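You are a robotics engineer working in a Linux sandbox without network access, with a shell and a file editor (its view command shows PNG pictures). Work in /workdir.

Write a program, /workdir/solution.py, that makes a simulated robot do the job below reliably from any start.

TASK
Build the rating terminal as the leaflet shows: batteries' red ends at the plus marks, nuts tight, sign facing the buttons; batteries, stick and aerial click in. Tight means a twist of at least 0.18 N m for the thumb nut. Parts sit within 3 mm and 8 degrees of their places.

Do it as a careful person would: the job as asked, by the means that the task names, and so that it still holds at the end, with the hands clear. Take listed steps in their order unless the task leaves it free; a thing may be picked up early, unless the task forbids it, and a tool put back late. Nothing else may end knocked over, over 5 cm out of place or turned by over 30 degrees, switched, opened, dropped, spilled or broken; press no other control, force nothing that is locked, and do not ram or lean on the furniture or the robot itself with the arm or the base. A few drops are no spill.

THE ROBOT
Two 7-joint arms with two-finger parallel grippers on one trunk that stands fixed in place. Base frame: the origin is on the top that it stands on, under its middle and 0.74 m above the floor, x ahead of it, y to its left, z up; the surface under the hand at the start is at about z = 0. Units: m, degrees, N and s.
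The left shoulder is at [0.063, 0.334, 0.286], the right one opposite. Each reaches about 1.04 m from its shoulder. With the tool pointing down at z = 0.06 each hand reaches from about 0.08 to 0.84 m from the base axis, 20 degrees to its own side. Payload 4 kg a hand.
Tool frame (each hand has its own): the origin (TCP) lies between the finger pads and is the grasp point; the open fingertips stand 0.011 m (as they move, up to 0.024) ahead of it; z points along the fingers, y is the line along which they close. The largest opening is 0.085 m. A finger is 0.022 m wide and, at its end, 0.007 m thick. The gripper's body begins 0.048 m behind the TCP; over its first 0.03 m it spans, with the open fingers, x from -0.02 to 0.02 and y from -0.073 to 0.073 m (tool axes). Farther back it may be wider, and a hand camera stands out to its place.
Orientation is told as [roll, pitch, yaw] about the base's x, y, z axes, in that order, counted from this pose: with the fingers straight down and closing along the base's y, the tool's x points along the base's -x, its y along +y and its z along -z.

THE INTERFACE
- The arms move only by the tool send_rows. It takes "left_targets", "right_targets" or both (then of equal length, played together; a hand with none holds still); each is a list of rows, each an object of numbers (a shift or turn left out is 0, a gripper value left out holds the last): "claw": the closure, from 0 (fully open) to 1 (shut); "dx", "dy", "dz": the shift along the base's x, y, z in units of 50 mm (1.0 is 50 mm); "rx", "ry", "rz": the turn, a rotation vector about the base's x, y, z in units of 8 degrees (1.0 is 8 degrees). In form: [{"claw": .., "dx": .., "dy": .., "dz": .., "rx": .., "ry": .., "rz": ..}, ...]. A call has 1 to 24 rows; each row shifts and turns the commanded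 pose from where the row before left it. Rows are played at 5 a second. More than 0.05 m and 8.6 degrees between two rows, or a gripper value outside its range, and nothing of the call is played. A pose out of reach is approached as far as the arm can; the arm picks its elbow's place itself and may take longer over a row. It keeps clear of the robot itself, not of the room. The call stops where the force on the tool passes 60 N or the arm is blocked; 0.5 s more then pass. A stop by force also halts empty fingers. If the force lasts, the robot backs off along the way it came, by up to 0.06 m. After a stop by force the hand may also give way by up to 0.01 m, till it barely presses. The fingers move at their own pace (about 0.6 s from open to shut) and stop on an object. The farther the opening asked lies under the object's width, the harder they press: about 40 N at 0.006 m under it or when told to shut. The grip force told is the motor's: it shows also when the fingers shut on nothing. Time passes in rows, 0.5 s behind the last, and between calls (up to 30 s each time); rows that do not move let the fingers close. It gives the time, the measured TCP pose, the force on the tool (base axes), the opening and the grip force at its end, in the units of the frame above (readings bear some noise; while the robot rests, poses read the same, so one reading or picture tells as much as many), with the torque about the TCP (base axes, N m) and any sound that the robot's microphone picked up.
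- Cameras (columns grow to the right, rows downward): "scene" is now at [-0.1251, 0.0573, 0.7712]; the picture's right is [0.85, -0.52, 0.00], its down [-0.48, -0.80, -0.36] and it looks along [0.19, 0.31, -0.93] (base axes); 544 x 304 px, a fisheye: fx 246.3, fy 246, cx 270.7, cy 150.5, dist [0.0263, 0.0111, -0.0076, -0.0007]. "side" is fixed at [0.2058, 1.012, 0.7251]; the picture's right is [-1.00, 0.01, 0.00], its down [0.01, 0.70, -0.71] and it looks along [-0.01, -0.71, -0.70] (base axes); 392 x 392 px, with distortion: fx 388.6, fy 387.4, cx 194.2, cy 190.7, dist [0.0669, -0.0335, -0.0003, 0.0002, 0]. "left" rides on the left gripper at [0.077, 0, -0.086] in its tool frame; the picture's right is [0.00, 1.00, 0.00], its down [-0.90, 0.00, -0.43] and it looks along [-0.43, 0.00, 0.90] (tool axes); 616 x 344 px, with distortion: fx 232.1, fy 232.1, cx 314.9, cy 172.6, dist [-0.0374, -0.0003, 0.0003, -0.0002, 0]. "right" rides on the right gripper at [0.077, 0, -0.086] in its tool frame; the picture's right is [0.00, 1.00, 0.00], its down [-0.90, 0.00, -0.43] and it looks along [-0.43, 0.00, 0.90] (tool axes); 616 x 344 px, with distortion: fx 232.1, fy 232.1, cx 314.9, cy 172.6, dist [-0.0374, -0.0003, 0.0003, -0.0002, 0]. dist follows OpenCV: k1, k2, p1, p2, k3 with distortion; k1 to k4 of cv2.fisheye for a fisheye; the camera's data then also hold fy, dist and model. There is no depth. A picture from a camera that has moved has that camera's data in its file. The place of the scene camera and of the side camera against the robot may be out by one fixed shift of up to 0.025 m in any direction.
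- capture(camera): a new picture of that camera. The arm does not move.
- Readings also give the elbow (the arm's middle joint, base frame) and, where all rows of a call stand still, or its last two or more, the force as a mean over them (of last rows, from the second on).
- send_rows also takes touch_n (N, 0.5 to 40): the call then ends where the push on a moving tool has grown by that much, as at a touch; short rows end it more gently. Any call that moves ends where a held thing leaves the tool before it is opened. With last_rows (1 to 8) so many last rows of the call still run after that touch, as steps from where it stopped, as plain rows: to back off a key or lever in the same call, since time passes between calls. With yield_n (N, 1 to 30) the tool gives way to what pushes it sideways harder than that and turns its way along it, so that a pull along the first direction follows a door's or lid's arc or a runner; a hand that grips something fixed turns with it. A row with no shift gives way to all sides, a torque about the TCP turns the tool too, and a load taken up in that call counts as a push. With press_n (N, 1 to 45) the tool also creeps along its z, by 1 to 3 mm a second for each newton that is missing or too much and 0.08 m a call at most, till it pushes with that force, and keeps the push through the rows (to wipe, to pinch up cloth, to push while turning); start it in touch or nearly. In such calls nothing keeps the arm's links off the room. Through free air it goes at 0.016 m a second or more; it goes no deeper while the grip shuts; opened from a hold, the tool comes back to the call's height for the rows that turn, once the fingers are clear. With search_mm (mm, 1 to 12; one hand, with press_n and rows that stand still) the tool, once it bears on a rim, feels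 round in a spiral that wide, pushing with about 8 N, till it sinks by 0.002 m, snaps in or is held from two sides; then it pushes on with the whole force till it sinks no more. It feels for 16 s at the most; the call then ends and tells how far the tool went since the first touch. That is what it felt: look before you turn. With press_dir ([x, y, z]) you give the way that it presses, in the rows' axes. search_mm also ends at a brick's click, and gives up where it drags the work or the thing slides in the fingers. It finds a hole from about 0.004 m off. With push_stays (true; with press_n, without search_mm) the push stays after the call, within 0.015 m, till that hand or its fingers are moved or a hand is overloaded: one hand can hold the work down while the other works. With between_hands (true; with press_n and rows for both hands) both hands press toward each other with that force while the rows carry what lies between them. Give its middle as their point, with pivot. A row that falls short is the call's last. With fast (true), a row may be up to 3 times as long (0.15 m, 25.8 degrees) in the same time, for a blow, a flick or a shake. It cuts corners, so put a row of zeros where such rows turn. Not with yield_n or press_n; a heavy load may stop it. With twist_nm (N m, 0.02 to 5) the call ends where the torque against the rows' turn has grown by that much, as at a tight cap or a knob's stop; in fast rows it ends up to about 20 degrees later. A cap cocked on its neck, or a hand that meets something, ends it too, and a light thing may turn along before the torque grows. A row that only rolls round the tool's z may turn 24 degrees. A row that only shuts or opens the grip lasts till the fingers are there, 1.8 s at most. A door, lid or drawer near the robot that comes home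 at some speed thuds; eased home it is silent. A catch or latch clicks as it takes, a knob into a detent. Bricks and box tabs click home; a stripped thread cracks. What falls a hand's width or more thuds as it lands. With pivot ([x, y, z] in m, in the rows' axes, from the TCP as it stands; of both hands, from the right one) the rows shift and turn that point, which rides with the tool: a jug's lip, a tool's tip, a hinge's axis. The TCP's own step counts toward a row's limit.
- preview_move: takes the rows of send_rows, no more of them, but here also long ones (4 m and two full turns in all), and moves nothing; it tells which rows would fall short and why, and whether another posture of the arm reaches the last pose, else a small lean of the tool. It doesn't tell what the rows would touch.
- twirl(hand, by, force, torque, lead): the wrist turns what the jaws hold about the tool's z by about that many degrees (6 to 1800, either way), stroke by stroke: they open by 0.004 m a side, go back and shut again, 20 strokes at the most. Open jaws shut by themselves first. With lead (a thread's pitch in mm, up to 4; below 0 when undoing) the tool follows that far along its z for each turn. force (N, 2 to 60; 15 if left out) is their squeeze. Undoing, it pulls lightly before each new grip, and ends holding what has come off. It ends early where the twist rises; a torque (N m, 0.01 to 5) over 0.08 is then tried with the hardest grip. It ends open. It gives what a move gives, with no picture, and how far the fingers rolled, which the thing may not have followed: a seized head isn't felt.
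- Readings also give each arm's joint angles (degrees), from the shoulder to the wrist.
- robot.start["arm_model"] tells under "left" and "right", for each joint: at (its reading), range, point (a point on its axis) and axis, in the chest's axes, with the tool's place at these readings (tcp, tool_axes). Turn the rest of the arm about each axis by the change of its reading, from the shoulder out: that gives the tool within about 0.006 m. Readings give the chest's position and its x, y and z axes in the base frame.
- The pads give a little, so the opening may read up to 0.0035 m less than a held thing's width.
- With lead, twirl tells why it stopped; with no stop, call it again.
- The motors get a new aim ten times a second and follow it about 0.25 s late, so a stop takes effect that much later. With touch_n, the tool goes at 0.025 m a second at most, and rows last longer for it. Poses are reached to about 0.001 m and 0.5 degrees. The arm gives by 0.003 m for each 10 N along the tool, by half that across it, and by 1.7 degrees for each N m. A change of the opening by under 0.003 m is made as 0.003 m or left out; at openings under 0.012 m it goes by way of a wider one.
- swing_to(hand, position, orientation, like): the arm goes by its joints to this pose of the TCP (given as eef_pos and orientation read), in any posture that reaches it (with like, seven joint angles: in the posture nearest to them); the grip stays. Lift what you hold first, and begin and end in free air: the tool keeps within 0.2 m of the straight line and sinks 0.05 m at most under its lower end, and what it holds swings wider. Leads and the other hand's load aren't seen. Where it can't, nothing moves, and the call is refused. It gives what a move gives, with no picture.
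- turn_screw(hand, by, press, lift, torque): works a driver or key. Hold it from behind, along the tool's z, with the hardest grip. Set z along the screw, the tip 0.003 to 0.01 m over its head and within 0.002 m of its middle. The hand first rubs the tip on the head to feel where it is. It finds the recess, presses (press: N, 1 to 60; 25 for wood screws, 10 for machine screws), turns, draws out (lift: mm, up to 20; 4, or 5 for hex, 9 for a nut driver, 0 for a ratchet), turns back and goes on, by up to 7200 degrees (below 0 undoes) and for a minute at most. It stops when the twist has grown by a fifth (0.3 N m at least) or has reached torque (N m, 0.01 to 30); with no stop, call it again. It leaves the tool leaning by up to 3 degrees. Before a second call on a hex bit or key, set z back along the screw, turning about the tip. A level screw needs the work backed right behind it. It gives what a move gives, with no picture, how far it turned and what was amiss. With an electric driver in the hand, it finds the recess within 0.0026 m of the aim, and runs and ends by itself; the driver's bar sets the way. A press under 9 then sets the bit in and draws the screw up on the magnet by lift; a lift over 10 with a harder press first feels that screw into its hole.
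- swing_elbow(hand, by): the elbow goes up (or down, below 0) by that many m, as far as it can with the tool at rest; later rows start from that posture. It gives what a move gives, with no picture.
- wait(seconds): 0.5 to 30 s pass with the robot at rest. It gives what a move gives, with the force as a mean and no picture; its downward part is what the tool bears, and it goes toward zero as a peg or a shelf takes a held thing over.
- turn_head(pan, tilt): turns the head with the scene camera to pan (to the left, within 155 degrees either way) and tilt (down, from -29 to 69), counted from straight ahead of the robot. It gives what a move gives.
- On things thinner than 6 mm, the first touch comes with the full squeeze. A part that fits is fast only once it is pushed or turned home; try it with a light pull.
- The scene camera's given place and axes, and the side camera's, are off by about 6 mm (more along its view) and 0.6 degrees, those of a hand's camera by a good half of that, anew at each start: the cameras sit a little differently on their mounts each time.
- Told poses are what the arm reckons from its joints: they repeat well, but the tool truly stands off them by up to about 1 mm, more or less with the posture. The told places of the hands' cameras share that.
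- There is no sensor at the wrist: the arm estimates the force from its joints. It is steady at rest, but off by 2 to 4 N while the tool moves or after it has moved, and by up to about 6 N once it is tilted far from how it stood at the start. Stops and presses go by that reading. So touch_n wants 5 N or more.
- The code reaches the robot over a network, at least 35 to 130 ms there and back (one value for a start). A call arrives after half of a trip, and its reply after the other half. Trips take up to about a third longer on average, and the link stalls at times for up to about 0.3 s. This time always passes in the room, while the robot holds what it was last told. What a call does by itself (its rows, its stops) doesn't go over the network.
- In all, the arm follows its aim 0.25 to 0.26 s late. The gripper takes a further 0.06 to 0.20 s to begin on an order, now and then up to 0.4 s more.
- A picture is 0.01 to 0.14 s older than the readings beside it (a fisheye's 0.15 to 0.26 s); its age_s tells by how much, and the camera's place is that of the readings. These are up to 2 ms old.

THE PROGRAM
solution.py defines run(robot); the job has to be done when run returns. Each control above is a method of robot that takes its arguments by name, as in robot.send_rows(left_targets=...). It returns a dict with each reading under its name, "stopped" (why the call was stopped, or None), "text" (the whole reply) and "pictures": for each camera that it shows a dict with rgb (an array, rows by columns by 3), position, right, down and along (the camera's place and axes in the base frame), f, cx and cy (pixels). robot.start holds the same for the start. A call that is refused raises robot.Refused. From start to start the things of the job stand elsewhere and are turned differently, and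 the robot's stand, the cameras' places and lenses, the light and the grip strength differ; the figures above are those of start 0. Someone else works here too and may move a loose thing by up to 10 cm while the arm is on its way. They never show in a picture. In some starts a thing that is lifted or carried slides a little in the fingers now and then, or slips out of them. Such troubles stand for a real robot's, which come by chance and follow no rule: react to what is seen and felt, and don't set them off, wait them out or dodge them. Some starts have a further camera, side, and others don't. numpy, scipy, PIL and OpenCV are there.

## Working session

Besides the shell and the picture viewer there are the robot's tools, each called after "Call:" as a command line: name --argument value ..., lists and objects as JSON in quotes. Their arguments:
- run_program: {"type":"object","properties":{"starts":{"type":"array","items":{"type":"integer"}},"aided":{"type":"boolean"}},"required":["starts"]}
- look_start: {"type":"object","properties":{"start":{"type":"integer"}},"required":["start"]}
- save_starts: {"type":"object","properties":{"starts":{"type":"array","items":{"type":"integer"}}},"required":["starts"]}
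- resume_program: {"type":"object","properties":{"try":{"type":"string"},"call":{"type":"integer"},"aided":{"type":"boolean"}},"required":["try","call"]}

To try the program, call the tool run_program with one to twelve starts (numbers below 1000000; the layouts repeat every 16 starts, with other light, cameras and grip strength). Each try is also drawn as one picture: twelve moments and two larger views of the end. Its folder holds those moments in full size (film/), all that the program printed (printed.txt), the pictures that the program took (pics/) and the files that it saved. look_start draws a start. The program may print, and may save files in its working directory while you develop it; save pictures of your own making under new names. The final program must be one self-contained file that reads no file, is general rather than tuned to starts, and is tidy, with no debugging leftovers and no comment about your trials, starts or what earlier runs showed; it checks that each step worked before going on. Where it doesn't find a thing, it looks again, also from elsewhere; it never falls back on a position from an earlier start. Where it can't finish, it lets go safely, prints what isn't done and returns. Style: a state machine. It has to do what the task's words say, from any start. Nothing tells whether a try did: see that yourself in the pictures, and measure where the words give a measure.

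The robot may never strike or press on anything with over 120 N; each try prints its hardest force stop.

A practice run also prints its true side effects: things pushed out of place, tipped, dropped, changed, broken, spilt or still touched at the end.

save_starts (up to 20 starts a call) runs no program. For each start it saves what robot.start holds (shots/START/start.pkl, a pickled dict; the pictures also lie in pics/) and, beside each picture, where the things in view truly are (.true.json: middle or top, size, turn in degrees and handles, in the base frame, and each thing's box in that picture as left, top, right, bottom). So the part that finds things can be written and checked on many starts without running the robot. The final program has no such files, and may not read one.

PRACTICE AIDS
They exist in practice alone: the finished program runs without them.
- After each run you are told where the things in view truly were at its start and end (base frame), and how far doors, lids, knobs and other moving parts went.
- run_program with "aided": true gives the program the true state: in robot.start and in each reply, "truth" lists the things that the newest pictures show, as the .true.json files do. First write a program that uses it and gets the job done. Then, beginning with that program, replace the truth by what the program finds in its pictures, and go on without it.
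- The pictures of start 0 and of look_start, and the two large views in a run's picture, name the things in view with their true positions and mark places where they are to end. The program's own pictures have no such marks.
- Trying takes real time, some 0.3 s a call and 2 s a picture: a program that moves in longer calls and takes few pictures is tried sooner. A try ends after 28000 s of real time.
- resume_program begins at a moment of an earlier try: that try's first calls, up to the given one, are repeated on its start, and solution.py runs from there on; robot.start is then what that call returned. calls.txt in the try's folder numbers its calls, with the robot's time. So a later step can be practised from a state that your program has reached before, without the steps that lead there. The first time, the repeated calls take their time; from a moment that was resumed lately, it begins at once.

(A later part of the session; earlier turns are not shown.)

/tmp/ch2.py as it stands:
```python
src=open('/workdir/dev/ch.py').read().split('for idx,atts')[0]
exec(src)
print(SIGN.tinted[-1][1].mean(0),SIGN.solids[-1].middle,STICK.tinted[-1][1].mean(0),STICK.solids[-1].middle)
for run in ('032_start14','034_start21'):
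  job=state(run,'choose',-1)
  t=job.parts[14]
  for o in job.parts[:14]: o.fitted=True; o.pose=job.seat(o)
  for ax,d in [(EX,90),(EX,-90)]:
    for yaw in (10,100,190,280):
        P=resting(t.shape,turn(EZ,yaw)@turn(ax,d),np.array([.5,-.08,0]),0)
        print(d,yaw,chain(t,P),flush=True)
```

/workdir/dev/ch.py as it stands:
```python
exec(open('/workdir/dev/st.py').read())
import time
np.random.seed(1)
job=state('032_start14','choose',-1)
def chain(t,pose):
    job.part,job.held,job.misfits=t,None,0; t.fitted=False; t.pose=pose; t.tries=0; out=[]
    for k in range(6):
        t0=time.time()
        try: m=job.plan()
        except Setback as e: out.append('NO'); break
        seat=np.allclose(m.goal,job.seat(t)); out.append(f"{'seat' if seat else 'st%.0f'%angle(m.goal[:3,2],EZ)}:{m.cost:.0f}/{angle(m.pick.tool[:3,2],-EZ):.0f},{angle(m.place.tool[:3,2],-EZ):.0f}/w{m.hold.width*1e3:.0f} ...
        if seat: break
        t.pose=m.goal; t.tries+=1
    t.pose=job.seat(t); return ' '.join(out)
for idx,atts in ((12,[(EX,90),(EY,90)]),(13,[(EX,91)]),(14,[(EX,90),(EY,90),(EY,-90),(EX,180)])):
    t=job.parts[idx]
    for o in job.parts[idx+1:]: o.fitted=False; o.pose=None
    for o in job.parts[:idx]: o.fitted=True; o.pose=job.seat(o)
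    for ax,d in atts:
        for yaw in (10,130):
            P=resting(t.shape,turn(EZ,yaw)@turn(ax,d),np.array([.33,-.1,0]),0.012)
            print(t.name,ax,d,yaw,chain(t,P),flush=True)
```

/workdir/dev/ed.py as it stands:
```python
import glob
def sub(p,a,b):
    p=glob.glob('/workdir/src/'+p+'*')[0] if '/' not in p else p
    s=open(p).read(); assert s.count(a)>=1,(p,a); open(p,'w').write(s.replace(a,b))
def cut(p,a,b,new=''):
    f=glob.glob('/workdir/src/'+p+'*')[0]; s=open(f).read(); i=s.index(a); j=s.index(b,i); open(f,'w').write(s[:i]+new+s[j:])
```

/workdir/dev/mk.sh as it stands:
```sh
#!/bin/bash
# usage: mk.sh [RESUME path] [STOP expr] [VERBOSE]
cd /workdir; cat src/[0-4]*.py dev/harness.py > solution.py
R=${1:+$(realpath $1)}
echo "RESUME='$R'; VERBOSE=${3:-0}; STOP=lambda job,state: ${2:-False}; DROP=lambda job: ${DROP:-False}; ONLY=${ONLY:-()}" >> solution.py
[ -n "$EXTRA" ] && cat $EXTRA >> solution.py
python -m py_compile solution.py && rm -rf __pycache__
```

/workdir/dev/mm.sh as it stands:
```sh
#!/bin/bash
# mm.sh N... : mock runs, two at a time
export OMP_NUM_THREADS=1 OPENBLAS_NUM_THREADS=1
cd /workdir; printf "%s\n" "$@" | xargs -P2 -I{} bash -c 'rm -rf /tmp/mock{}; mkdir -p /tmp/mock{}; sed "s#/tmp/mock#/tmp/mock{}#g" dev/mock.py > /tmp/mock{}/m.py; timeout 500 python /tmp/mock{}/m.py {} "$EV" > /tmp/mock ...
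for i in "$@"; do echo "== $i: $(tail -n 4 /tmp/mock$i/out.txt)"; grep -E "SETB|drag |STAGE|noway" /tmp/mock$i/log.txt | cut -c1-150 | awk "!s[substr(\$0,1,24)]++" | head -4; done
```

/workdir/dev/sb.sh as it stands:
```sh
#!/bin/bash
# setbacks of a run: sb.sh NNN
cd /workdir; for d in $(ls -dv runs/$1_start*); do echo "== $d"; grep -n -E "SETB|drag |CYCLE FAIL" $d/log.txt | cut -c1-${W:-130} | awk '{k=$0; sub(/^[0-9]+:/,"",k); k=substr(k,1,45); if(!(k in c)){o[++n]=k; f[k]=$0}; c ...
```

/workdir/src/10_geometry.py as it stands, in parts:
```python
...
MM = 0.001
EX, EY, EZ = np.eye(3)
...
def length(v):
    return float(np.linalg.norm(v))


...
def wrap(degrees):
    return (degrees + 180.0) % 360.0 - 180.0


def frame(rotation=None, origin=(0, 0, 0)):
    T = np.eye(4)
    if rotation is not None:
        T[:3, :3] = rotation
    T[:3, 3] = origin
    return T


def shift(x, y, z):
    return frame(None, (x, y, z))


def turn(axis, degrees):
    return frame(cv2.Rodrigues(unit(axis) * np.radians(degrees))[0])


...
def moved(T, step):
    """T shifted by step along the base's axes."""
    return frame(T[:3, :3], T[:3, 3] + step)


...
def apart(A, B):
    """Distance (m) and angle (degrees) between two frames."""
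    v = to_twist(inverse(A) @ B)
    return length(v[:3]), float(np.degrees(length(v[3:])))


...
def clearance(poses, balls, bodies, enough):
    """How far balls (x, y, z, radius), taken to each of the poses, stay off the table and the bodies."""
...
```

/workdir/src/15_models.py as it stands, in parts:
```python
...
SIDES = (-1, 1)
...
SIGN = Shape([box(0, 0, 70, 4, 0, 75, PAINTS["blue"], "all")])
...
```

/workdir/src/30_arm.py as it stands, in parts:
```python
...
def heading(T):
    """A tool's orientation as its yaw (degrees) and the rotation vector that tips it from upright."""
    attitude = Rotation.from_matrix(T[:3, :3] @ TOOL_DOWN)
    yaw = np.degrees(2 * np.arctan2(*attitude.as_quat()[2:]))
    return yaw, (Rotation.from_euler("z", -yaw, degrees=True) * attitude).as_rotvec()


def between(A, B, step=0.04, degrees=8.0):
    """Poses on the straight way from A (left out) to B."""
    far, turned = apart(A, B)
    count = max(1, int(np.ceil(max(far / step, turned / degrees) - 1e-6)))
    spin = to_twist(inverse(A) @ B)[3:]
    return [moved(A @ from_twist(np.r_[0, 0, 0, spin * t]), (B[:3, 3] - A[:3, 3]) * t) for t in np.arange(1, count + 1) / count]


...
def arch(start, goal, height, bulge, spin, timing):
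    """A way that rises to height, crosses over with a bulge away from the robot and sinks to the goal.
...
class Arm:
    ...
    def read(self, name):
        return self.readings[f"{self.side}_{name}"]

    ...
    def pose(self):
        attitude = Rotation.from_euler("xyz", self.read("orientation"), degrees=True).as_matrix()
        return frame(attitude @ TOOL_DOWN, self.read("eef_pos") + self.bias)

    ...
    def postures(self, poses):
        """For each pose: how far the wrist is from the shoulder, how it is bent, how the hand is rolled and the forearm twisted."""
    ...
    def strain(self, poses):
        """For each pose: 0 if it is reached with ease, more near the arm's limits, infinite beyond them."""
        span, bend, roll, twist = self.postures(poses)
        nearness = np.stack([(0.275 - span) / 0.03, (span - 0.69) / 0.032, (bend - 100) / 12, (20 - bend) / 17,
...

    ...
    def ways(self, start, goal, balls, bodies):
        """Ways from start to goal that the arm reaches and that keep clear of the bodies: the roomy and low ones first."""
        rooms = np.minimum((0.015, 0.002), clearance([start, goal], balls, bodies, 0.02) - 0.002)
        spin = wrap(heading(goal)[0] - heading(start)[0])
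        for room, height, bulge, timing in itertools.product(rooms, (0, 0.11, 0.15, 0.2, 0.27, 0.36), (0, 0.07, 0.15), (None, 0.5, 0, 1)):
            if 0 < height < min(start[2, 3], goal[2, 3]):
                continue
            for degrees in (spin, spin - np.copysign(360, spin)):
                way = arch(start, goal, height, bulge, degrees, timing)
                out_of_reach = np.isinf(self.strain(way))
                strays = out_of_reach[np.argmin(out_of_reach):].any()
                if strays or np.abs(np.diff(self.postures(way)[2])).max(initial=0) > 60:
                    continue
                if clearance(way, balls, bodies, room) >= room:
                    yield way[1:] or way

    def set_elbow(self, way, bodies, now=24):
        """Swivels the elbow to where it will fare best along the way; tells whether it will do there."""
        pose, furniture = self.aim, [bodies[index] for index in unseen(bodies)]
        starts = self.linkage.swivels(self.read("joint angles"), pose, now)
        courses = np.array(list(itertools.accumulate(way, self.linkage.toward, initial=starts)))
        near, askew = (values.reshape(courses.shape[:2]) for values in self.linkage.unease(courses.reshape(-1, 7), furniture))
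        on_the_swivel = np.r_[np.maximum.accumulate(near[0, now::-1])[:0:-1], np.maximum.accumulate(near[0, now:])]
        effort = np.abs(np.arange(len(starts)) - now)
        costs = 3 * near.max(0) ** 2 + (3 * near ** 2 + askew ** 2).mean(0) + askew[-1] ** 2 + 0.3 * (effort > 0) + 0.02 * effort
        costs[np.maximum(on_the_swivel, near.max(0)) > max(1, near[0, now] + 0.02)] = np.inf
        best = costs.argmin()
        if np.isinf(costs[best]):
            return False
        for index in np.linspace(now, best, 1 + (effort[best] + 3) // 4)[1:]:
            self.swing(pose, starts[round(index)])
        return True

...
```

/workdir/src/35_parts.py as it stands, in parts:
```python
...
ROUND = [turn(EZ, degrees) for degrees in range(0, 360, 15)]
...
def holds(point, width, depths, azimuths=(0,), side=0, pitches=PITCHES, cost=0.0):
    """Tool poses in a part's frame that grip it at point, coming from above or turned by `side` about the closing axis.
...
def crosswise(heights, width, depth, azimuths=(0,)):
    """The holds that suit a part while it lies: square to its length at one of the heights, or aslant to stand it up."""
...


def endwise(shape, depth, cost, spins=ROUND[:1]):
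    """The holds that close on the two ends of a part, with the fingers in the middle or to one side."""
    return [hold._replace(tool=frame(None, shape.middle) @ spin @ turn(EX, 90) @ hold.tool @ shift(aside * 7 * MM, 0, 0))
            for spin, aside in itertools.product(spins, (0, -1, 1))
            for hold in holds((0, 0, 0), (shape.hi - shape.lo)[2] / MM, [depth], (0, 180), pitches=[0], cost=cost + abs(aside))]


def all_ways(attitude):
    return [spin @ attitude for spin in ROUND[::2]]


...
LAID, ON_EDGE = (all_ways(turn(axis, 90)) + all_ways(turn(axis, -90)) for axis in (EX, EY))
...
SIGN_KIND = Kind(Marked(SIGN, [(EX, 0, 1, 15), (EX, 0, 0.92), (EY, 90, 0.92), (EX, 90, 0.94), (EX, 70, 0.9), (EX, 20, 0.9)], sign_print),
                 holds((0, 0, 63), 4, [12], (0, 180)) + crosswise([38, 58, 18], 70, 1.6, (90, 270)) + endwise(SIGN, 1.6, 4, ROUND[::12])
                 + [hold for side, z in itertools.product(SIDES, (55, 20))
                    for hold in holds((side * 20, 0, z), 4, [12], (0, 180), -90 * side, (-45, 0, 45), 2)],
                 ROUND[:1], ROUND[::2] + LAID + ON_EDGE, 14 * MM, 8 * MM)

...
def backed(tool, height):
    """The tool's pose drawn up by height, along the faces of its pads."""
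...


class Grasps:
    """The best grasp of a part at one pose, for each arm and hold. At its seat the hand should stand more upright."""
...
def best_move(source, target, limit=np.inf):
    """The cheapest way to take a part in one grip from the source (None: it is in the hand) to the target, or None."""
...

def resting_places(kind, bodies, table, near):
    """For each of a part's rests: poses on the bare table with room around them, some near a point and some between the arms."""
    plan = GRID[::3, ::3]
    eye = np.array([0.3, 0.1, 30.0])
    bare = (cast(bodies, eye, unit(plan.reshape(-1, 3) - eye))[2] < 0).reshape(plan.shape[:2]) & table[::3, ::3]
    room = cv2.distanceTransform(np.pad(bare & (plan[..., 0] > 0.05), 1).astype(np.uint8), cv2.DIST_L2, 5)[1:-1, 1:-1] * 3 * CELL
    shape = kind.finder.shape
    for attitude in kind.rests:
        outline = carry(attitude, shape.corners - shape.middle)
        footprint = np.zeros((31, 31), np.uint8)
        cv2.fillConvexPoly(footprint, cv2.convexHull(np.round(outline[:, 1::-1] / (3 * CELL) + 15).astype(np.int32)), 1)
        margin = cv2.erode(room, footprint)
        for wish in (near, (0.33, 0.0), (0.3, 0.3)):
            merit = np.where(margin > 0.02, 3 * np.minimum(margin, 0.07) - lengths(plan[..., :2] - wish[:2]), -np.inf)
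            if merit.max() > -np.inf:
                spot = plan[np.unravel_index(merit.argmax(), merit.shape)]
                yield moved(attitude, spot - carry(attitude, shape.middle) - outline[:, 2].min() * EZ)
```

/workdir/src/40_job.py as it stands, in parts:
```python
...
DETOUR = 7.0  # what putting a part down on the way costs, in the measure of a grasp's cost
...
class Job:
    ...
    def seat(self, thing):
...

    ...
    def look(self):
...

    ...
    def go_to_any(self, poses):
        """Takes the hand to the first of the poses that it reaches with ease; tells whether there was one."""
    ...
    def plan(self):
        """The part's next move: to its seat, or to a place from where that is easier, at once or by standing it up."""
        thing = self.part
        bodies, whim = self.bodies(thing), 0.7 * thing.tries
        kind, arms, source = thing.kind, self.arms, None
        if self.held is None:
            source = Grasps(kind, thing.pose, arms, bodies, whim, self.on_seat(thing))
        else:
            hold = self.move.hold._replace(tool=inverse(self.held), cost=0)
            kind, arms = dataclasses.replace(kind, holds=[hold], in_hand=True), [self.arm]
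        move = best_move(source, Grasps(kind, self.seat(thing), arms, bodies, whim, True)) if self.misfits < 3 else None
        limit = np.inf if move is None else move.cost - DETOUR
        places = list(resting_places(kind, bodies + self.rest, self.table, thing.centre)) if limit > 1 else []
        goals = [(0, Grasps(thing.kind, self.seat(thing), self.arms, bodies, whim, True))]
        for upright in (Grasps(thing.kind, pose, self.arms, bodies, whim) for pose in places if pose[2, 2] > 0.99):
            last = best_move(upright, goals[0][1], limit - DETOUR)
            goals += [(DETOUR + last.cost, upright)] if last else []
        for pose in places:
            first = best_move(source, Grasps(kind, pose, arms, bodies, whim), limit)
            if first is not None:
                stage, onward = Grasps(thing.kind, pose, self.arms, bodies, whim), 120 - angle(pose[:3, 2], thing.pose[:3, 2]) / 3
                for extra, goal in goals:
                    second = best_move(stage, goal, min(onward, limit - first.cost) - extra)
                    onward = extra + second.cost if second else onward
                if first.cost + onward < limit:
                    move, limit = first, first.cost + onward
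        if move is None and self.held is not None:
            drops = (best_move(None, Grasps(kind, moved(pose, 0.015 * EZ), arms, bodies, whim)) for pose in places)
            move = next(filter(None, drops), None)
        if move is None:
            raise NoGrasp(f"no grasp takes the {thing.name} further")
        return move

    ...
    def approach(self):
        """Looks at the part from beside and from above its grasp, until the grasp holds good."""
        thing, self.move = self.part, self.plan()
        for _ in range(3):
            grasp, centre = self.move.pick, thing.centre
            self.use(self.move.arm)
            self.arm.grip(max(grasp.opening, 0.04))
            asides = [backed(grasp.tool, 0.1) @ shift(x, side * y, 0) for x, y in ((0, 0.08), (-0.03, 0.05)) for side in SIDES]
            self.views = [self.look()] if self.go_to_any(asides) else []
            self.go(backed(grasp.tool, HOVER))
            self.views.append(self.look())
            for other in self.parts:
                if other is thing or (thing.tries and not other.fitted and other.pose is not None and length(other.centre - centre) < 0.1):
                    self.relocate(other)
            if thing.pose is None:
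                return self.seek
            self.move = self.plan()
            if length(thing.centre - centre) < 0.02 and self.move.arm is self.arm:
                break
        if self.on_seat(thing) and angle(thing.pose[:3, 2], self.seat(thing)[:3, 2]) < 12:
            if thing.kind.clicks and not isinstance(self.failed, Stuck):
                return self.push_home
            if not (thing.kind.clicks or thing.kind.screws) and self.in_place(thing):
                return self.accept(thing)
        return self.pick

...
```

```bash
cd /workdir; python - <<'E'
exec(open('/workdir/dev/ed.py').read())
cut('30',"        rooms = np.minimum((0.015, 0.002)","    def set_elbow",'''        at_ends = clearance([start, goal], balls, bodies, 0.02) - 0.002
        rooms = [0.015, 0.002] + [at_ends] * (at_ends < 0.002)
        spin = wrap(heading(goal)[0] - heading(start)[0])
        for room, height, bulge, timing in itertools.product(rooms, (0, 0.11, 0.15, 0.2, 0.27, 0.36), (0, 0.07, 0.15), (None, 0.5, 0, 1)):
            if 0 < height < min(start[2, 3], goal[2, 3]):
                continue
            for degrees in (spin, spin - np.copysign(360, spin)):
                way, least = arch(start, goal, height, bulge, degrees, timing), min(room, at_ends)
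                out_of_reach = np.isinf(self.strain(way))
                strays = out_of_reach[np.argmin(out_of_reach):].any()
                if strays or np.abs(np.diff(self.postures(way)[2])).max(initial=0) > 60 or clearance(way, balls, bodies, least) < least:
                    continue
                crossing = [pose for A, B in zip(way, way[1:]) for pose in between(A, B, 0.02, 5)
                            if all(length((pose - end)[:2, 3]) > 0.02 or apart(pose, end)[1] > 12 for end in (start, goal))]
                if not crossing or clearance(crossing, balls, bodies, room) >= room:
                    yield way[1:] or way

''')
sub('35','''def endwise(shape, depth, cost, spins=ROUND[:1]):''','''def endwise(shape, depth, cost, spins=ROUND[:1], pitches=(0,)):''')
sub('35',"(0, 180), pitches=[0], cost=cost + abs(aside))]","(0, 180), 0, pitches, cost + abs(aside))]")
sub('35',"""crosswise([38, 58, 18], 70, 1.6, (90, 270)) + endwise(SIGN, 1.6, 4, ROUND[::12])
""","""crosswise([38, 58, 18], 70, 1.6, (90, 270))
                 + endwise(SIGN, 1.6, 3, ROUND[::12], (0, 45))
""")
sub('35',"ROUND[:1], ROUND[::2] + LAID + ON_EDGE, 14 * MM, 8 * MM)","ROUND[:1], LAID + ON_EDGE, 14 * MM, 8 * MM)")
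sub('35',"def resting_places(kind, bodies, table, near):","def resting_places(shape, rests, bodies, table, near):")
sub('35',"    shape = kind.finder.shape\n    for attitude in kind.rests:","    for attitude in rests:")
cut('40',"        places = list(resting_places(","        for pose in places:\n","""        places = list(resting_places(thing.shape, kind.rests, bodies + self.rest, self.table, thing.centre)) if limit > 1 else []
        target = Grasps(thing.kind, self.seat(thing), self.arms, bodies, whim, True)
        tipped = (Grasps(thing.kind, pose, self.arms, bodies, whim) for pose in places if abs(pose[2, :3] @ thing.pose[2, :3]) < 0.7)
        goals = [(DETOUR + last.cost, stage) for stage in tipped if (last := best_move(stage, target, limit - DETOUR))]
        goals = [(0, target)] + sorted(goals, key=lambda goal: goal[0])[:24]
""")
sub('40',"""            drops = (best_move(None, Grasps(kind, moved(pose, 0.015 * EZ), arms, bodies, whim)) for pose in places)
            move = next(filter(None, drops), None)
""","""            places = resting_places(thing.shape, all_ways(frame(thing.pose[:3, :3])), bodies + self.rest, self.table, thing.centre)
            move = next(filter(None, (best_move(None, Grasps(kind, moved(pose, 0.01 * EZ), arms, bodies, whim)) for pose in places)), None)
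""")
sub('40',"at once or by standing it up","at once or by tipping it over")
sub('40',"""            asides = [backed(grasp.tool, 0.1) @ shift(x, side * y, 0) for x, y in ((0, 0.08), (-0.03, 0.05)) for side in SIDES]
            self.views = [self.look()] if self.go_to_any(asides) else []
""","""            asides = [backed(grasp.tool, 0.1) @ shift(x, side * y, 0) for x, y in ((0, 0.08), (-0.03, 0.05)) for side in SIDES]
            self.views = [self.look() for poses in ([asides[::2], asides[1::2]] if thing.tries else [asides]) if self.go_to_any(poses)]
""")
E
sed -i "s/out.append(f\"{'seat' if seat else 'st%.0f'%angle(m.goal\[:3,2\],EZ)}/out.append(f\"{'seat' if seat else 'st'+'xyz'[np.abs(m.goal[2,:3]).argmax()]}/" dev/ch.py; python /tmp/ch2.py | tail -8; python dev/ch.py
```

```text
90 10 stx:11/45,45/w75/2s seat:12/45,45/w4/0s
90 100 stx:10/45,45/w75/2s seat:11/45,45/w4/1s
90 190 stx:11/45,45/w75/2s seat:14/45,45/w4/1s
90 280 stx:10/45,45/w75/2s seat:12/45,45/w4/1s
-90 10 sty:2/0,0/w70/2s seat:12/45,45/w70/1s
-90 100 seat:13/45,45/w70/1s
-90 190 seat:12/45,45/w70/1s
-90 280 sty:2/0,0/w70/2s seat:12/45,45/w70/1s
memory stick [1. 0. 0.] 90 10 stz:10/45,45/w17/3s seat:0/0,0/w9/0s
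memory stick [1. 0. 0.] 90 130 stz:8/45,45/w17/3s seat:1/0,0/w9/0s
memory stick [0. 1. 0.] 90 10 stz:9/45,45/w9/3s seat:0/0,0/w9/0s
memory stick [0. 1. 0.] 90 130 stz:8/45,45/w9/3s seat:1/0,0/w17/0s
aerial [1. 0. 0.] 91 10 stz:10/46,45/w13/0s seat:0/0,0/w13/0s
aerial [1. 0. 0.] 91 130 stz:8/46,45/w13/1s seat:0/0,0/w13/0s
sign [1. 0. 0.] 90 10 sty:3/0,0/w75/2s seat:12/45,45/w70/1s
sign [1. 0. 0.] 90 130 sty:4/0,0/w70/2s seat:12/45,45/w70/1s
sign [0. 1. 0.] 90 10 stx:2/0,0/w4/2s seat:12/45,45/w4/1s
sign [0. 1. 0.] 90 130 stx:2/0,0/w4/2s seat:13/45,45/w4/0s
sign [0. 1. 0.] -90 10 seat:10/45,45/w4/0s
sign [0. 1. 0.] -90 130 stx:2/0,0/w4/2s seat:11/45,45/w4/1s
sign [1. 0. 0.] 180 10 stx:9/45,45/w4/3s seat:11/45,45/w4/1s
sign [1. 0. 0.] 180 130 sty:8/45,45/w70/2s seat:12/45,45/w70/0s
```

```bash
cd /workdir; python - <<'E'
exec(open('/workdir/dev/ed.py').read())
cut('35',"    return [hold._replace(tool=frame(None, shape.middle)","\n\ndef all_ways","""    return [hold._replace(tool=frame(None, shape.middle) @ spin @ turn(EX, 90) @ hold.tool)
            for spin, aside in itertools.product(spins, (0, -1, 1))
            for hold in holds((7 * aside, 0, 0), (shape.hi - shape.lo)[2] / MM, [depth], (0, 180), 0, pitches, cost + abs(aside))]
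""")
E
sed -n '/^def endwise/,/^def all_ways/p' src/35_parts.py; dev/mk.sh; timeout 570 dev/mm.sh 1 2 7 9 10 12
```

```text
def endwise(shape, depth, cost, spins=ROUND[:1], pitches=(0,)):
    """The holds that close on the two ends of a part, with the fingers in the middle or to one side."""
    return [hold._replace(tool=frame(None, shape.middle) @ spin @ turn(EX, 90) @ hold.tool)
            for spin, aside in itertools.product(spins, (0, -1, 1))
            for hold in holds((7 * aside, 0, 0), (shape.hi - shape.lo)[2] / MM, [depth], (0, 180), 0, pitches, cost + abs(aside))]


def all_ways(attitude):
== 1: The terminal is built.
fitted 15 time 318.7999999999909
     drag right [11.01 -0.03] -13.0 room -0.004 0.027
== 2: The terminal is built.
fitted 15 time 338.3999999999905
     drag right [  0.02 -11.02] 13.0 room -0.007 0.027
== 7: The terminal is built.
fitted 15 time 395.59999999998684
     move left STAGE [396. 748.   0.] cost 0.1 tilt 0,0 open 30,30 [  0.49  38.6  -80.39   0.  ]
     drag left [ 54.99 -22.01] 26.0 room -0.048 0.022
     move right STAGE [384. 136.   7.] cost 1.8 tilt 15,15 open 38,38 [ 0.65 76.16  3.79  1.12]
== 9: The terminal is built.
fitted 15 time 346.19999999998976
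     drag right [ -0.01 -11.04] 13.0 room -0.004 0.021
== 10: The terminal is built.
fitted 15 time 372.59999999998865
     drag right [65.98 10.97] -26.0 room -0.003 0.023
== 12: The terminal is built.
fitted 15 time 367.59999999998917
     move right STAGE [456. 100.   7.] cost 4.0 tilt 0,0 open 61,61 [ 0.59 50.65 42.64  0.  ]
     drag right [55.   -0.01] 26.0 room -0.064 0.029
```

Call:
run_program --starts '[48,49,50,51,52,53,54,55]'

```text
start 48: the program ran to its end; ended at 1199 s after 704 calls; force stops 0; side effects: none; picture: runs/037_start48/film.png
truly, at the start (base frame, m): terminal case middle [0.303, 0.271, 0.022], turned -71.0 degrees; switch board middle [0.373, 0.579, 0.02], turned -92.0 degrees; face plate middle [0.183, 0.601, 0.024], turned -153.0 degrees; one-star button middle [0.114, -0.076, 0.015], turned -27.0 degrees; two-star button middle [0.145, 0.188, 0.015], turned 175.0 degrees; three-star button middle [0.215, -0.125, 0.02], turned -90.0 degrees; four-star button middle [0.087, 0.032, 0.015], turned 72.0 degrees; five-star button middle [0.215, -0.025, 0.02], turned -90.0 degrees; counter sign middle [0.38, -0.025, 0.05], turned -90.0 degrees; battery middle [0.138, 0.246, 0.007], turned -24.0 degrees; battery middle [0.397, 0.06, 0.019], turned 98.0 degrees; battery middle [0.194, -0.188, 0.007], turned -90.0 degrees; thumb nut middle [0.281, 0.02, 0.019], turned -9.0 degrees; thumb nut middle [0.296, -0.053, 0.019], turned -127.0 degrees; memory stick middle [0.37, 0.065, 0.025], turned -90.0 degrees; aerial middle [0.37, -0.115, 0.052], turned -90.0 degrees
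truly, at the end (base frame, m): terminal case middle [0.302, 0.27, 0.022], turned -71.0 degrees; switch board middle [0.27, 0.26, 0.018], turned -71.0 degrees; face plate middle [0.303, 0.27, 0.04], turned -70.0 degrees; one-star button middle [0.243, 0.339, 0.032], turned 52.0 degrees; two-star button middle [0.257, 0.299, 0.032], turned 179.0 degrees; three-star button middle [0.271, 0.259, 0.032], turned -26.0 degrees; four-star button middle [0.284, 0.22, 0.032], turned 117.0 degrees; five-star button middle [0.299, 0.18, 0.032], turned -86.0 degrees; counter sign middle [0.345, 0.286, 0.074], turned -70.0 degrees; battery middle [0.314, 0.346, 0.019], turned -70.0 degrees; battery middle [0.359, 0.219, 0.02], turned -70.0 degrees; battery middle [0.336, 0.282, 0.019], turned -69.0 degrees; thumb nut middle [0.374, 0.176, 0.041], turned 21.0 degrees; thumb nut middle [0.299, 0.389, 0.041], turned -117.0 degrees; memory stick middle [0.323, 0.349, 0.06], turned -72.0 degrees; aerial middle [0.369, 0.222, 0.078], turned -55.0 degrees
The terminal is built.
fitted 15 time 1199.2

start 49: the program ran to its end; ended at 1336 s after 745 calls; force stops 0; side effects: none; picture: runs/037_start49/film.png
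truly, at the start (base frame, m): terminal case middle [0.245, 0.266, 0.022], turned -88.0 degrees; switch board middle [0.308, 0.558, 0.02], turned -116.0 degrees; face plate middle [0.203, 0.642, 0.024], turned -112.0 degrees; one-star button middle [0.083, -0.002, 0.015], turned 107.0 degrees; two-star button middle [0.226, 0.083, 0.02], turned -93.0 degrees; three-star button middle [0.101, -0.161, 0.015], turned -85.0 degrees; four-star button middle [0.224, 0.034, 0.02], turned -93.0 degrees; five-star button middle [0.222, -0.016, 0.02], turned -93.0 degrees; counter sign middle [0.386, -0.024, 0.05], turned -93.0 degrees; battery middle [0.122, 0.116, 0.007], turned -52.0 degrees; battery middle [0.455, -0.046, 0.007], turned 30.0 degrees; battery middle [0.345, 0.069, 0.019], turned -97.0 degrees; thumb nut middle [0.296, 0.056, 0.019], turned -142.0 degrees; thumb nut middle [0.232, -0.11, 0.019], turned -101.0 degrees; memory stick middle [0.38, 0.066, 0.025], turned -93.0 degrees; aerial middle [0.372, -0.113, 0.052], turned -93.0 degrees
truly, at the end (base frame, m): terminal case middle [0.252, 0.264, 0.022], turned -94.0 degrees; switch board middle [0.218, 0.267, 0.018], turned 86.0 degrees; face plate middle [0.252, 0.263, 0.04], turned -95.0 degrees; one-star button middle [0.224, 0.35, 0.032], turned 67.0 degrees; two-star button middle [0.221, 0.308, 0.032], turned -97.0 degrees; three-star button middle [0.218, 0.267, 0.032], turned 135.0 degrees; four-star button middle [0.215, 0.225, 0.032], turned -82.0 degrees; five-star button middle [0.212, 0.183, 0.032], turned -82.0 degrees; counter sign middle [0.297, 0.26, 0.074], turned -94.0 degrees; battery middle [0.283, 0.194, 0.019], turned -96.0 degrees; battery middle [0.293, 0.328, 0.019],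 turned -94.0 degrees; battery middle [0.288, 0.261, 0.019], turned -96.0 degrees; thumb nut middle [0.296, 0.374, 0.041], turned 33.0 degrees; thumb nut middle [0.279, 0.148, 0.041], turned -87.0 degrees; memory stick middle [0.303, 0.326, 0.06], turned -93.0 degrees; aerial middle [0.292, 0.193, 0.078], turned -52.0 degrees
The terminal is built.
fitted 15 time 1335.6

start 50: the program ran to its end; ended at 1760 s after 943 calls; force stops 0; side effects: none; picture: runs/037_start50/film.png
truly, at the start (base frame, m): terminal case middle [0.253, 0.193, 0.022], turned 11.0 degrees; switch board middle [0.356, 0.427, 0.02], turned -75.0 degrees; face plate middle [0.227, 0.464, 0.023], turned 107.0 degrees; one-star button middle [0.169, -0.078, 0.015], turned 69.0 degrees; two-star button middle [0.236, -0.061, 0.02], turned -90.0 degrees; three-star button middle [0.196, -0.251, 0.015], turned 166.0 degrees; four-star button middle [0.236, -0.111, 0.02], turned -90.0 degrees; five-star button middle [0.236, -0.161, 0.02], turned -90.0 degrees; counter sign middle [0.401, -0.161, 0.05], turned -90.0 degrees; battery middle [0.128, -0.029, 0.007], turned 24.0 degrees; battery middle [0.117, -0.225, 0.007], turned 34.0 degrees; battery middle [0.353, -0.317, 0.007], turned -18.0 degrees; thumb nut middle [0.344, -0.116, 0.019], turned -90.0 degrees; thumb nut middle [0.305, -0.231, 0.019], turned 25.0 degrees; memory stick middle [0.391, -0.071, 0.025], turned -90.0 degrees; aerial middle [0.391, -0.251, 0.052], turned -90.0 degrees
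truly, at the end (base frame, m): terminal case middle [0.254, 0.176, 0.022], turned 20.0 degrees; switch board middle [0.265, 0.144, 0.018], turned -160.0 degrees; face plate middle [0.253, 0.176, 0.04], turned 20.0 degrees; one-star button middle [0.186, 0.116, 0.032], turned 74.0 degrees; two-star button middle [0.225, 0.131, 0.032], turned -86.0 degrees; three-star button middle [0.265, 0.144, 0.032], turned 158.0 degrees; four-star button middle [0.304, 0.158, 0.032], turned -57.0 degrees; five-star button middle [0.344, 0.172, 0.032], turned -26.0 degrees; counter sign middle [0.237, 0.219, 0.074], turned 20.0 degrees; battery middle [0.178, 0.188, 0.019], turned 19.0 degrees; battery middle [0.241, 0.21, 0.019], turned 20.0 degrees; battery middle [0.304, 0.233, 0.019], turned 20.0 degrees; thumb nut middle [0.135, 0.172, 0.041], turned 9.0 degrees; thumb nut middle [0.348, 0.248, 0.041], turned 121.0 degrees; memory stick middle [0.173, 0.195, 0.061], turned 18.0 degrees; aerial middle [0.3, 0.242, 0.078], turned -39.0 degrees
The terminal is built.
fitted 15 time 1760.0

start 51: the program ran to its end; ended at 1513 s after 938 calls; force stops 0; side effects: none; picture: runs/037_start51/film.png
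truly, at the start (base frame, m): terminal case middle [0.242, 0.405, 0.022], turned -100.0 degrees; switch board middle [0.396, 0.703, 0.02], turned -89.0 degrees; face plate middle [0.209, 0.749, 0.025], turned -172.0 degrees; one-star button middle [0.215, 0.025, 0.02], turned -90.0 degrees; two-star button middle [0.107, 0.253, 0.015], turned 16.0 degrees; three-star button middle [0.088, -0.053, 0.015], turned -139.0 degrees; four-star button middle [0.215, 0.125, 0.02], turned -90.0 degrees; five-star button middle [0.025, 0.151, 0.015], turned 33.0 degrees; counter sign middle [0.38, 0.075, 0.05], turned -90.0 degrees; battery middle [0.412, 0.267, 0.007], turned -108.0 degrees; battery middle [0.368, 0.337, 0.007], turned -83.0 degrees; battery middle [0.452, 0.032, 0.007], turned -25.0 degrees; thumb nut middle [0.323, 0.12, 0.019], turned -90.0 degrees; thumb nut middle [0.326, -0.021, 0.019], turned -106.0 degrees; memory stick middle [0.37, 0.165, 0.025], turned -90.0 degrees; aerial middle [0.37, -0.015, 0.052], turned -90.0 degrees
truly, at the end (base frame, m): terminal case middle [0.241, 0.405, 0.022], turned -99.0 degrees; switch board middle [0.207, 0.411, 0.018], turned -100.0 degrees; face plate middle [0.241, 0.406, 0.04], turned -100.0 degrees; one-star button middle [0.221, 0.494, 0.032], turned 81.0 degrees; two-star button middle [0.214, 0.452, 0.032], turned 126.0 degrees; three-star button middle [0.208, 0.411, 0.032], turned -59.0 degrees; four-star button middle [0.2, 0.37, 0.032], turned -112.0 degrees; five-star button middle [0.194, 0.328, 0.032], turned 8.0 degrees; counter sign middle [0.284, 0.398, 0.073], turned -100.0 degrees; battery middle [0.287, 0.465, 0.019], turned -99.0 degrees; battery middle [0.265, 0.333, 0.019], turned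 -101.0 degrees; battery middle [0.276, 0.399, 0.019], turned -101.0 degrees; thumb nut middle [0.258, 0.288, 0.041], turned -99.0 degrees; thumb nut middle [0.295, 0.511, 0.041], turned 85.0 degrees; memory stick middle [0.298, 0.465, 0.06], turned 82.0 degrees; aerial middle [0.275, 0.332, 0.078], turned -40.0 degrees
The terminal is built.
fitted 15 time 1512.8

start 52: the program ran to its end; ended at 1207 s after 638 calls; force stops 0; side effects: none; picture: runs/037_start52/film.png
truly, at the start (base frame, m): terminal case middle [0.305, 0.256, 0.022], turned -91.0 degrees; switch board middle [0.361, 0.526, 0.02], turned -87.0 degrees; face plate middle [0.207, 0.604, 0.022], turned 115.0 degrees; one-star button middle [0.042, 0.072, 0.015], turned -180.0 degrees; two-star button middle [0.105, 0.058, 0.015], turned -18.0 degrees; three-star button middle [0.131, -0.147, 0.015], turned 149.0 degrees; four-star button middle [0.215, 0.025, 0.02], turned -90.0 degrees; five-star button middle [0.215, -0.025, 0.02], turned -90.0 degrees; counter sign middle [0.38, -0.025, 0.05], turned -90.0 degrees; battery middle [0.129, 0.229, 0.007], turned 129.0 degrees; battery middle [0.321, -0.211, 0.007], turned 94.0 degrees; battery middle [0.275, 0.052, 0.019], turned 173.0 degrees; thumb nut middle [0.334, 0.05, 0.019], turned 5.0 degrees; thumb nut middle [0.333, -0.108, 0.019], turned 16.0 degrees; memory stick middle [0.37, 0.065, 0.025], turned -90.0 degrees; aerial middle [0.37, -0.115, 0.052], turned -90.0 degrees
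truly, at the end (base frame, m): terminal case middle [0.305, 0.256, 0.022], turned -91.0 degrees; switch board middle [0.271, 0.256, 0.018], turned -91.0 degrees; face plate middle [0.305, 0.256, 0.04], turned -91.0 degrees; one-star button middle [0.272, 0.34, 0.032], turned -90.0 degrees; two-star button middle [0.271, 0.298, 0.032], turned -35.0 degrees; three-star button middle [0.271, 0.256, 0.032], turned 177.0 degrees; four-star button middle [0.27, 0.214, 0.032], turned -75.0 degrees; five-star button middle [0.27, 0.172, 0.032], turned -75.0 degrees; counter sign middle [0.351, 0.255, 0.074], turned -91.0 degrees; battery middle [0.34, 0.188, 0.019], turned -90.0 degrees; battery middle [0.341, 0.255, 0.019], turned -89.0 degrees; battery middle [0.342, 0.322, 0.019], turned -90.0 degrees; thumb nut middle [0.34, 0.142, 0.041], turned -37.0 degrees; thumb nut middle [0.343, 0.368, 0.041], turned 47.0 degrees; memory stick middle [0.352, 0.323, 0.06], turned -92.0 degrees; aerial middle [0.35, 0.189, 0.078], turned -61.0 degrees
The terminal is built.
fitted 15 time 1207.0

start 53: the program ran to its end; ended at 1294 s after 781 calls; force stops 0; side effects: none; picture: runs/037_start53/film.png
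truly, at the start (base frame, m): terminal case middle [0.32, 0.218, 0.022], turned 73.0 degrees; switch board middle [0.348, 0.581, 0.02], turned -76.0 degrees; face plate middle [0.225, 0.551, 0.024], turned -76.0 degrees; one-star button middle [0.215, -0.125, 0.02], turned -90.0 degrees; two-star button middle [0.121, 0.106, 0.015], turned 30.0 degrees; three-star button middle [0.287, -0.288, 0.015], turned -73.0 degrees; four-star button middle [0.173, -0.033, 0.015], turned 96.0 degrees; five-star button middle [0.126, -0.088, 0.015], turned 70.0 degrees; counter sign middle [0.38, -0.075, 0.05], turned -90.0 degrees; battery middle [0.123, -0.212, 0.007], turned 158.0 degrees; battery middle [0.302, 0.021, 0.019], turned 41.0 degrees; battery middle [0.455, -0.143, 0.007], turned 129.0 degrees; thumb nut middle [0.346, -0.056, 0.019], turned 29.0 degrees; thumb nut middle [0.291, -0.222, 0.007], turned -170.0 degrees; memory stick middle [0.37, 0.015, 0.025], turned -90.0 degrees; aerial middle [0.37, -0.165, 0.052], turned -90.0 degrees
truly, at the end (base frame, m): terminal case middle [0.318, 0.218, 0.022], turned 73.0 degrees; switch board middle [0.351, 0.208, 0.018], turned -106.0 degrees; face plate middle [0.318, 0.217, 0.04], turned 74.0 degrees; one-star button middle [0.327, 0.127, 0.032], turned -62.0 degrees; two-star button middle [0.339, 0.168, 0.032], turned 27.0 degrees; three-star button middle [0.351, 0.208, 0.032], turned 45.0 degrees; four-star button middle [0.363, 0.248, 0.032], turned 40.0 degrees; five-star button middle [0.375, 0.289, 0.032], turned 176.0 degrees; counter sign middle [0.272, 0.23, 0.073], turned 74.0 degrees; battery middle [0.283, 0.228, 0.019], turned 73.0 degrees; battery middle [0.264, 0.164, 0.02], turned 75.0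 degrees; battery middle [0.303, 0.292, 0.019], turned 75.0 degrees; thumb nut middle [0.251, 0.12, 0.041], turned -30.0 degrees; thumb nut middle [0.316, 0.336, 0.041], turned -178.0 degrees; memory stick middle [0.255, 0.166, 0.06], turned 76.0 degrees; aerial middle [0.292, 0.295, 0.078], turned -47.0 degrees
The terminal is built.
fitted 15 time 1294.1

start 54: the program ran to its end; ended at 1888 s after 1225 calls; force stops 0; side effects: none; picture: runs/037_start54/film.png
truly, at the start (base frame, m): terminal case middle [0.302, 0.067, 0.022], turned 100.0 degrees; switch board middle [0.449, 0.42, 0.02], turned -79.0 degrees; face plate middle [0.267, 0.409, 0.024], turned 180.0 degrees; one-star button middle [0.215, -0.275, 0.02], turned -90.0 degrees; two-star button middle [0.137, 0.013, 0.015], turned -168.0 degrees; three-star button middle [0.046, -0.171, 0.015], turned 70.0 degrees; four-star button middle [0.176, -0.174, 0.015], turned -146.0 degrees; five-star button middle [0.107, -0.162, 0.015], turned -179.0 degrees; counter sign middle [0.38, -0.225, 0.05], turned -90.0 degrees; battery middle [0.3, -0.217, 0.019], turned 179.0 degrees; battery middle [0.316, -0.394, 0.007], turned 1.0 degrees; battery middle [0.444, -0.234, 0.007], turned -124.0 degrees; thumb nut middle [0.271, -0.12, 0.019], turned -106.0 degrees; thumb nut middle [0.315, -0.279, 0.019], turned 135.0 degrees; memory stick middle [0.37, -0.135, 0.025], turned -90.0 degrees; aerial middle [0.37, -0.315, 0.052], turned -90.0 degrees
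truly, at the end (base frame, m): terminal case middle [0.302, 0.067, 0.022], turned 100.0 degrees; switch board middle [0.336, 0.073, 0.018], turned -80.0 degrees; face plate middle [0.302, 0.066, 0.04], turned 100.0 degrees; one-star button middle [0.351, -0.01, 0.032], turned -64.0 degrees; two-star button middle [0.343, 0.032, 0.032], turned -158.0 degrees; three-star button middle [0.336, 0.073, 0.032], turned 81.0 degrees; four-star button middle [0.328, 0.114, 0.032], turned -15.0 degrees; five-star button middle [0.321, 0.155, 0.032], turned -170.0 degrees; counter sign middle [0.38, -0.225, 0.05], turned -90.0 degrees; battery middle [0.279, -0.006, 0.019], turned 102.0 degrees; battery middle [0.267, 0.06, 0.019], turned 101.0 degrees; battery middle [0.255, 0.126, 0.019], turned 102.0 degrees; thumb nut middle [0.246, 0.171, 0.041], turned -142.0 degrees; thumb nut middle [0.287, -0.051, 0.041], turned 143.0 degrees; memory stick middle [0.3, 0.268, 0.021], turned 60.0 degrees; aerial middle [0.37, -0.315, 0.052], turned -90.0 degrees
Not done: memory stick, aerial, sign (the memory stick was not found).
fitted 12 time 1888.4

start 55: the program ran to its end; ended at 1485 s after 878 calls; force stops 0; side effects: none; picture: runs/037_start55/film.png
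truly, at the start (base frame, m): terminal case middle [0.275, 0.289, 0.022], turned 0.0 degrees; switch board middle [0.325, 0.546, 0.02], turned -112.0 degrees; face plate middle [0.208, 0.594, 0.024], turned -112.0 degrees; one-star button middle [0.102, -0.066, 0.015], turned -143.0 degrees; two-star button middle [0.267, 0.084, 0.015], turned 73.0 degrees; three-star button middle [0.091, -0.162, 0.015], turned -67.0 degrees; four-star button middle [0.054, 0.119, 0.015], turned 106.0 degrees; five-star button middle [0.221, -0.054, 0.02], turned -91.0 degrees; counter sign middle [0.386, -0.055, 0.05], turned -91.0 degrees; battery middle [0.236, -0.201, 0.007], turned -6.0 degrees; battery middle [0.455, -0.134, 0.007], turned 93.0 degrees; battery middle [0.481, -0.064, 0.007], turned 105.0 degrees; thumb nut middle [0.33, -0.01, 0.019], turned -91.0 degrees; thumb nut middle [0.356, -0.092, 0.019], turned -15.0 degrees; memory stick middle [0.377, 0.035, 0.025], turned -91.0 degrees; aerial middle [0.376, -0.145, 0.052], turned -91.0 degrees
truly, at the end (base frame, m): terminal case middle [0.314, 0.248, 0.022], turned -24.0 degrees; switch board middle [0.3, 0.217, 0.018], turned 156.0 degrees; face plate middle [0.315, 0.248, 0.04], turned -24.0 degrees; one-star button middle [0.223, 0.251, 0.032], turned 178.0 degrees; two-star button middle [0.262, 0.234, 0.032], turned -11.0 degrees; three-star button middle [0.301, 0.218, 0.032], turned -45.0 degrees; four-star button middle [0.339, 0.201, 0.032], turned -55.0 degrees; five-star button middle [0.377, 0.184, 0.032], turned -69.0 degrees; counter sign middle [0.332, 0.288, 0.073], turned -24.0 degrees; battery middle [0.267, 0.308, 0.019], turned -23.0 degrees; battery middle [0.39, 0.254, 0.019],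 turned -24.0 degrees; battery middle [0.329, 0.281, 0.019], turned -23.0 degrees; thumb nut middle [0.432, 0.236, 0.041], turned -112.0 degrees; thumb nut middle [0.225, 0.327, 0.041], turned -14.0 degrees; memory stick middle [0.272, 0.317, 0.06], turned -26.0 degrees; aerial middle [0.395, 0.262, 0.078], turned 20.0 degrees
The terminal is built.
fitted 15 time 1484.8
```

```bash
cd /workdir; dev/sb.sh 037
```

```text
== runs/037_start48
1x 212:  !! SETBACK the teal button is not in the hand
== runs/037_start49
1x 263:     drag right [ 8.25 -3.56] -6.6 room -0.005 0.012
== runs/037_start50
2x 121:  !! SETBACK no grasp takes the battery further
1x 133:  !! SETBACK the fingers did not take the battery squarely
4x 145:  !! SETBACK the fingers met something on the way to the battery
1x 368:     drag right [ -0.74 -11.08] 9.3 room -0.006 0.02
== runs/037_start51
1x 348:  !! SETBACK stopped in row 20 (right hand): the held thing left the tool; the commanded pose is now the measured one
== runs/037_start52
== runs/037_start53
== runs/037_start54
1x 54:  !! SETBACK the fingers met something on the way to the battery
1x 188:  !! SETBACK the left arm has no way there
1x 352:  !! SETBACK the memory stick did not go in
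13x 397:  !! SETBACK the memory stick was not found
== runs/037_start55
1x 181:  !! SETBACK no grasp takes the teal button further
1x 279:     drag left [ 39.83 -41.02] -24.2 room -0.049 0.015
3x 360:  !! SETBACK the memory stick did not go in
```

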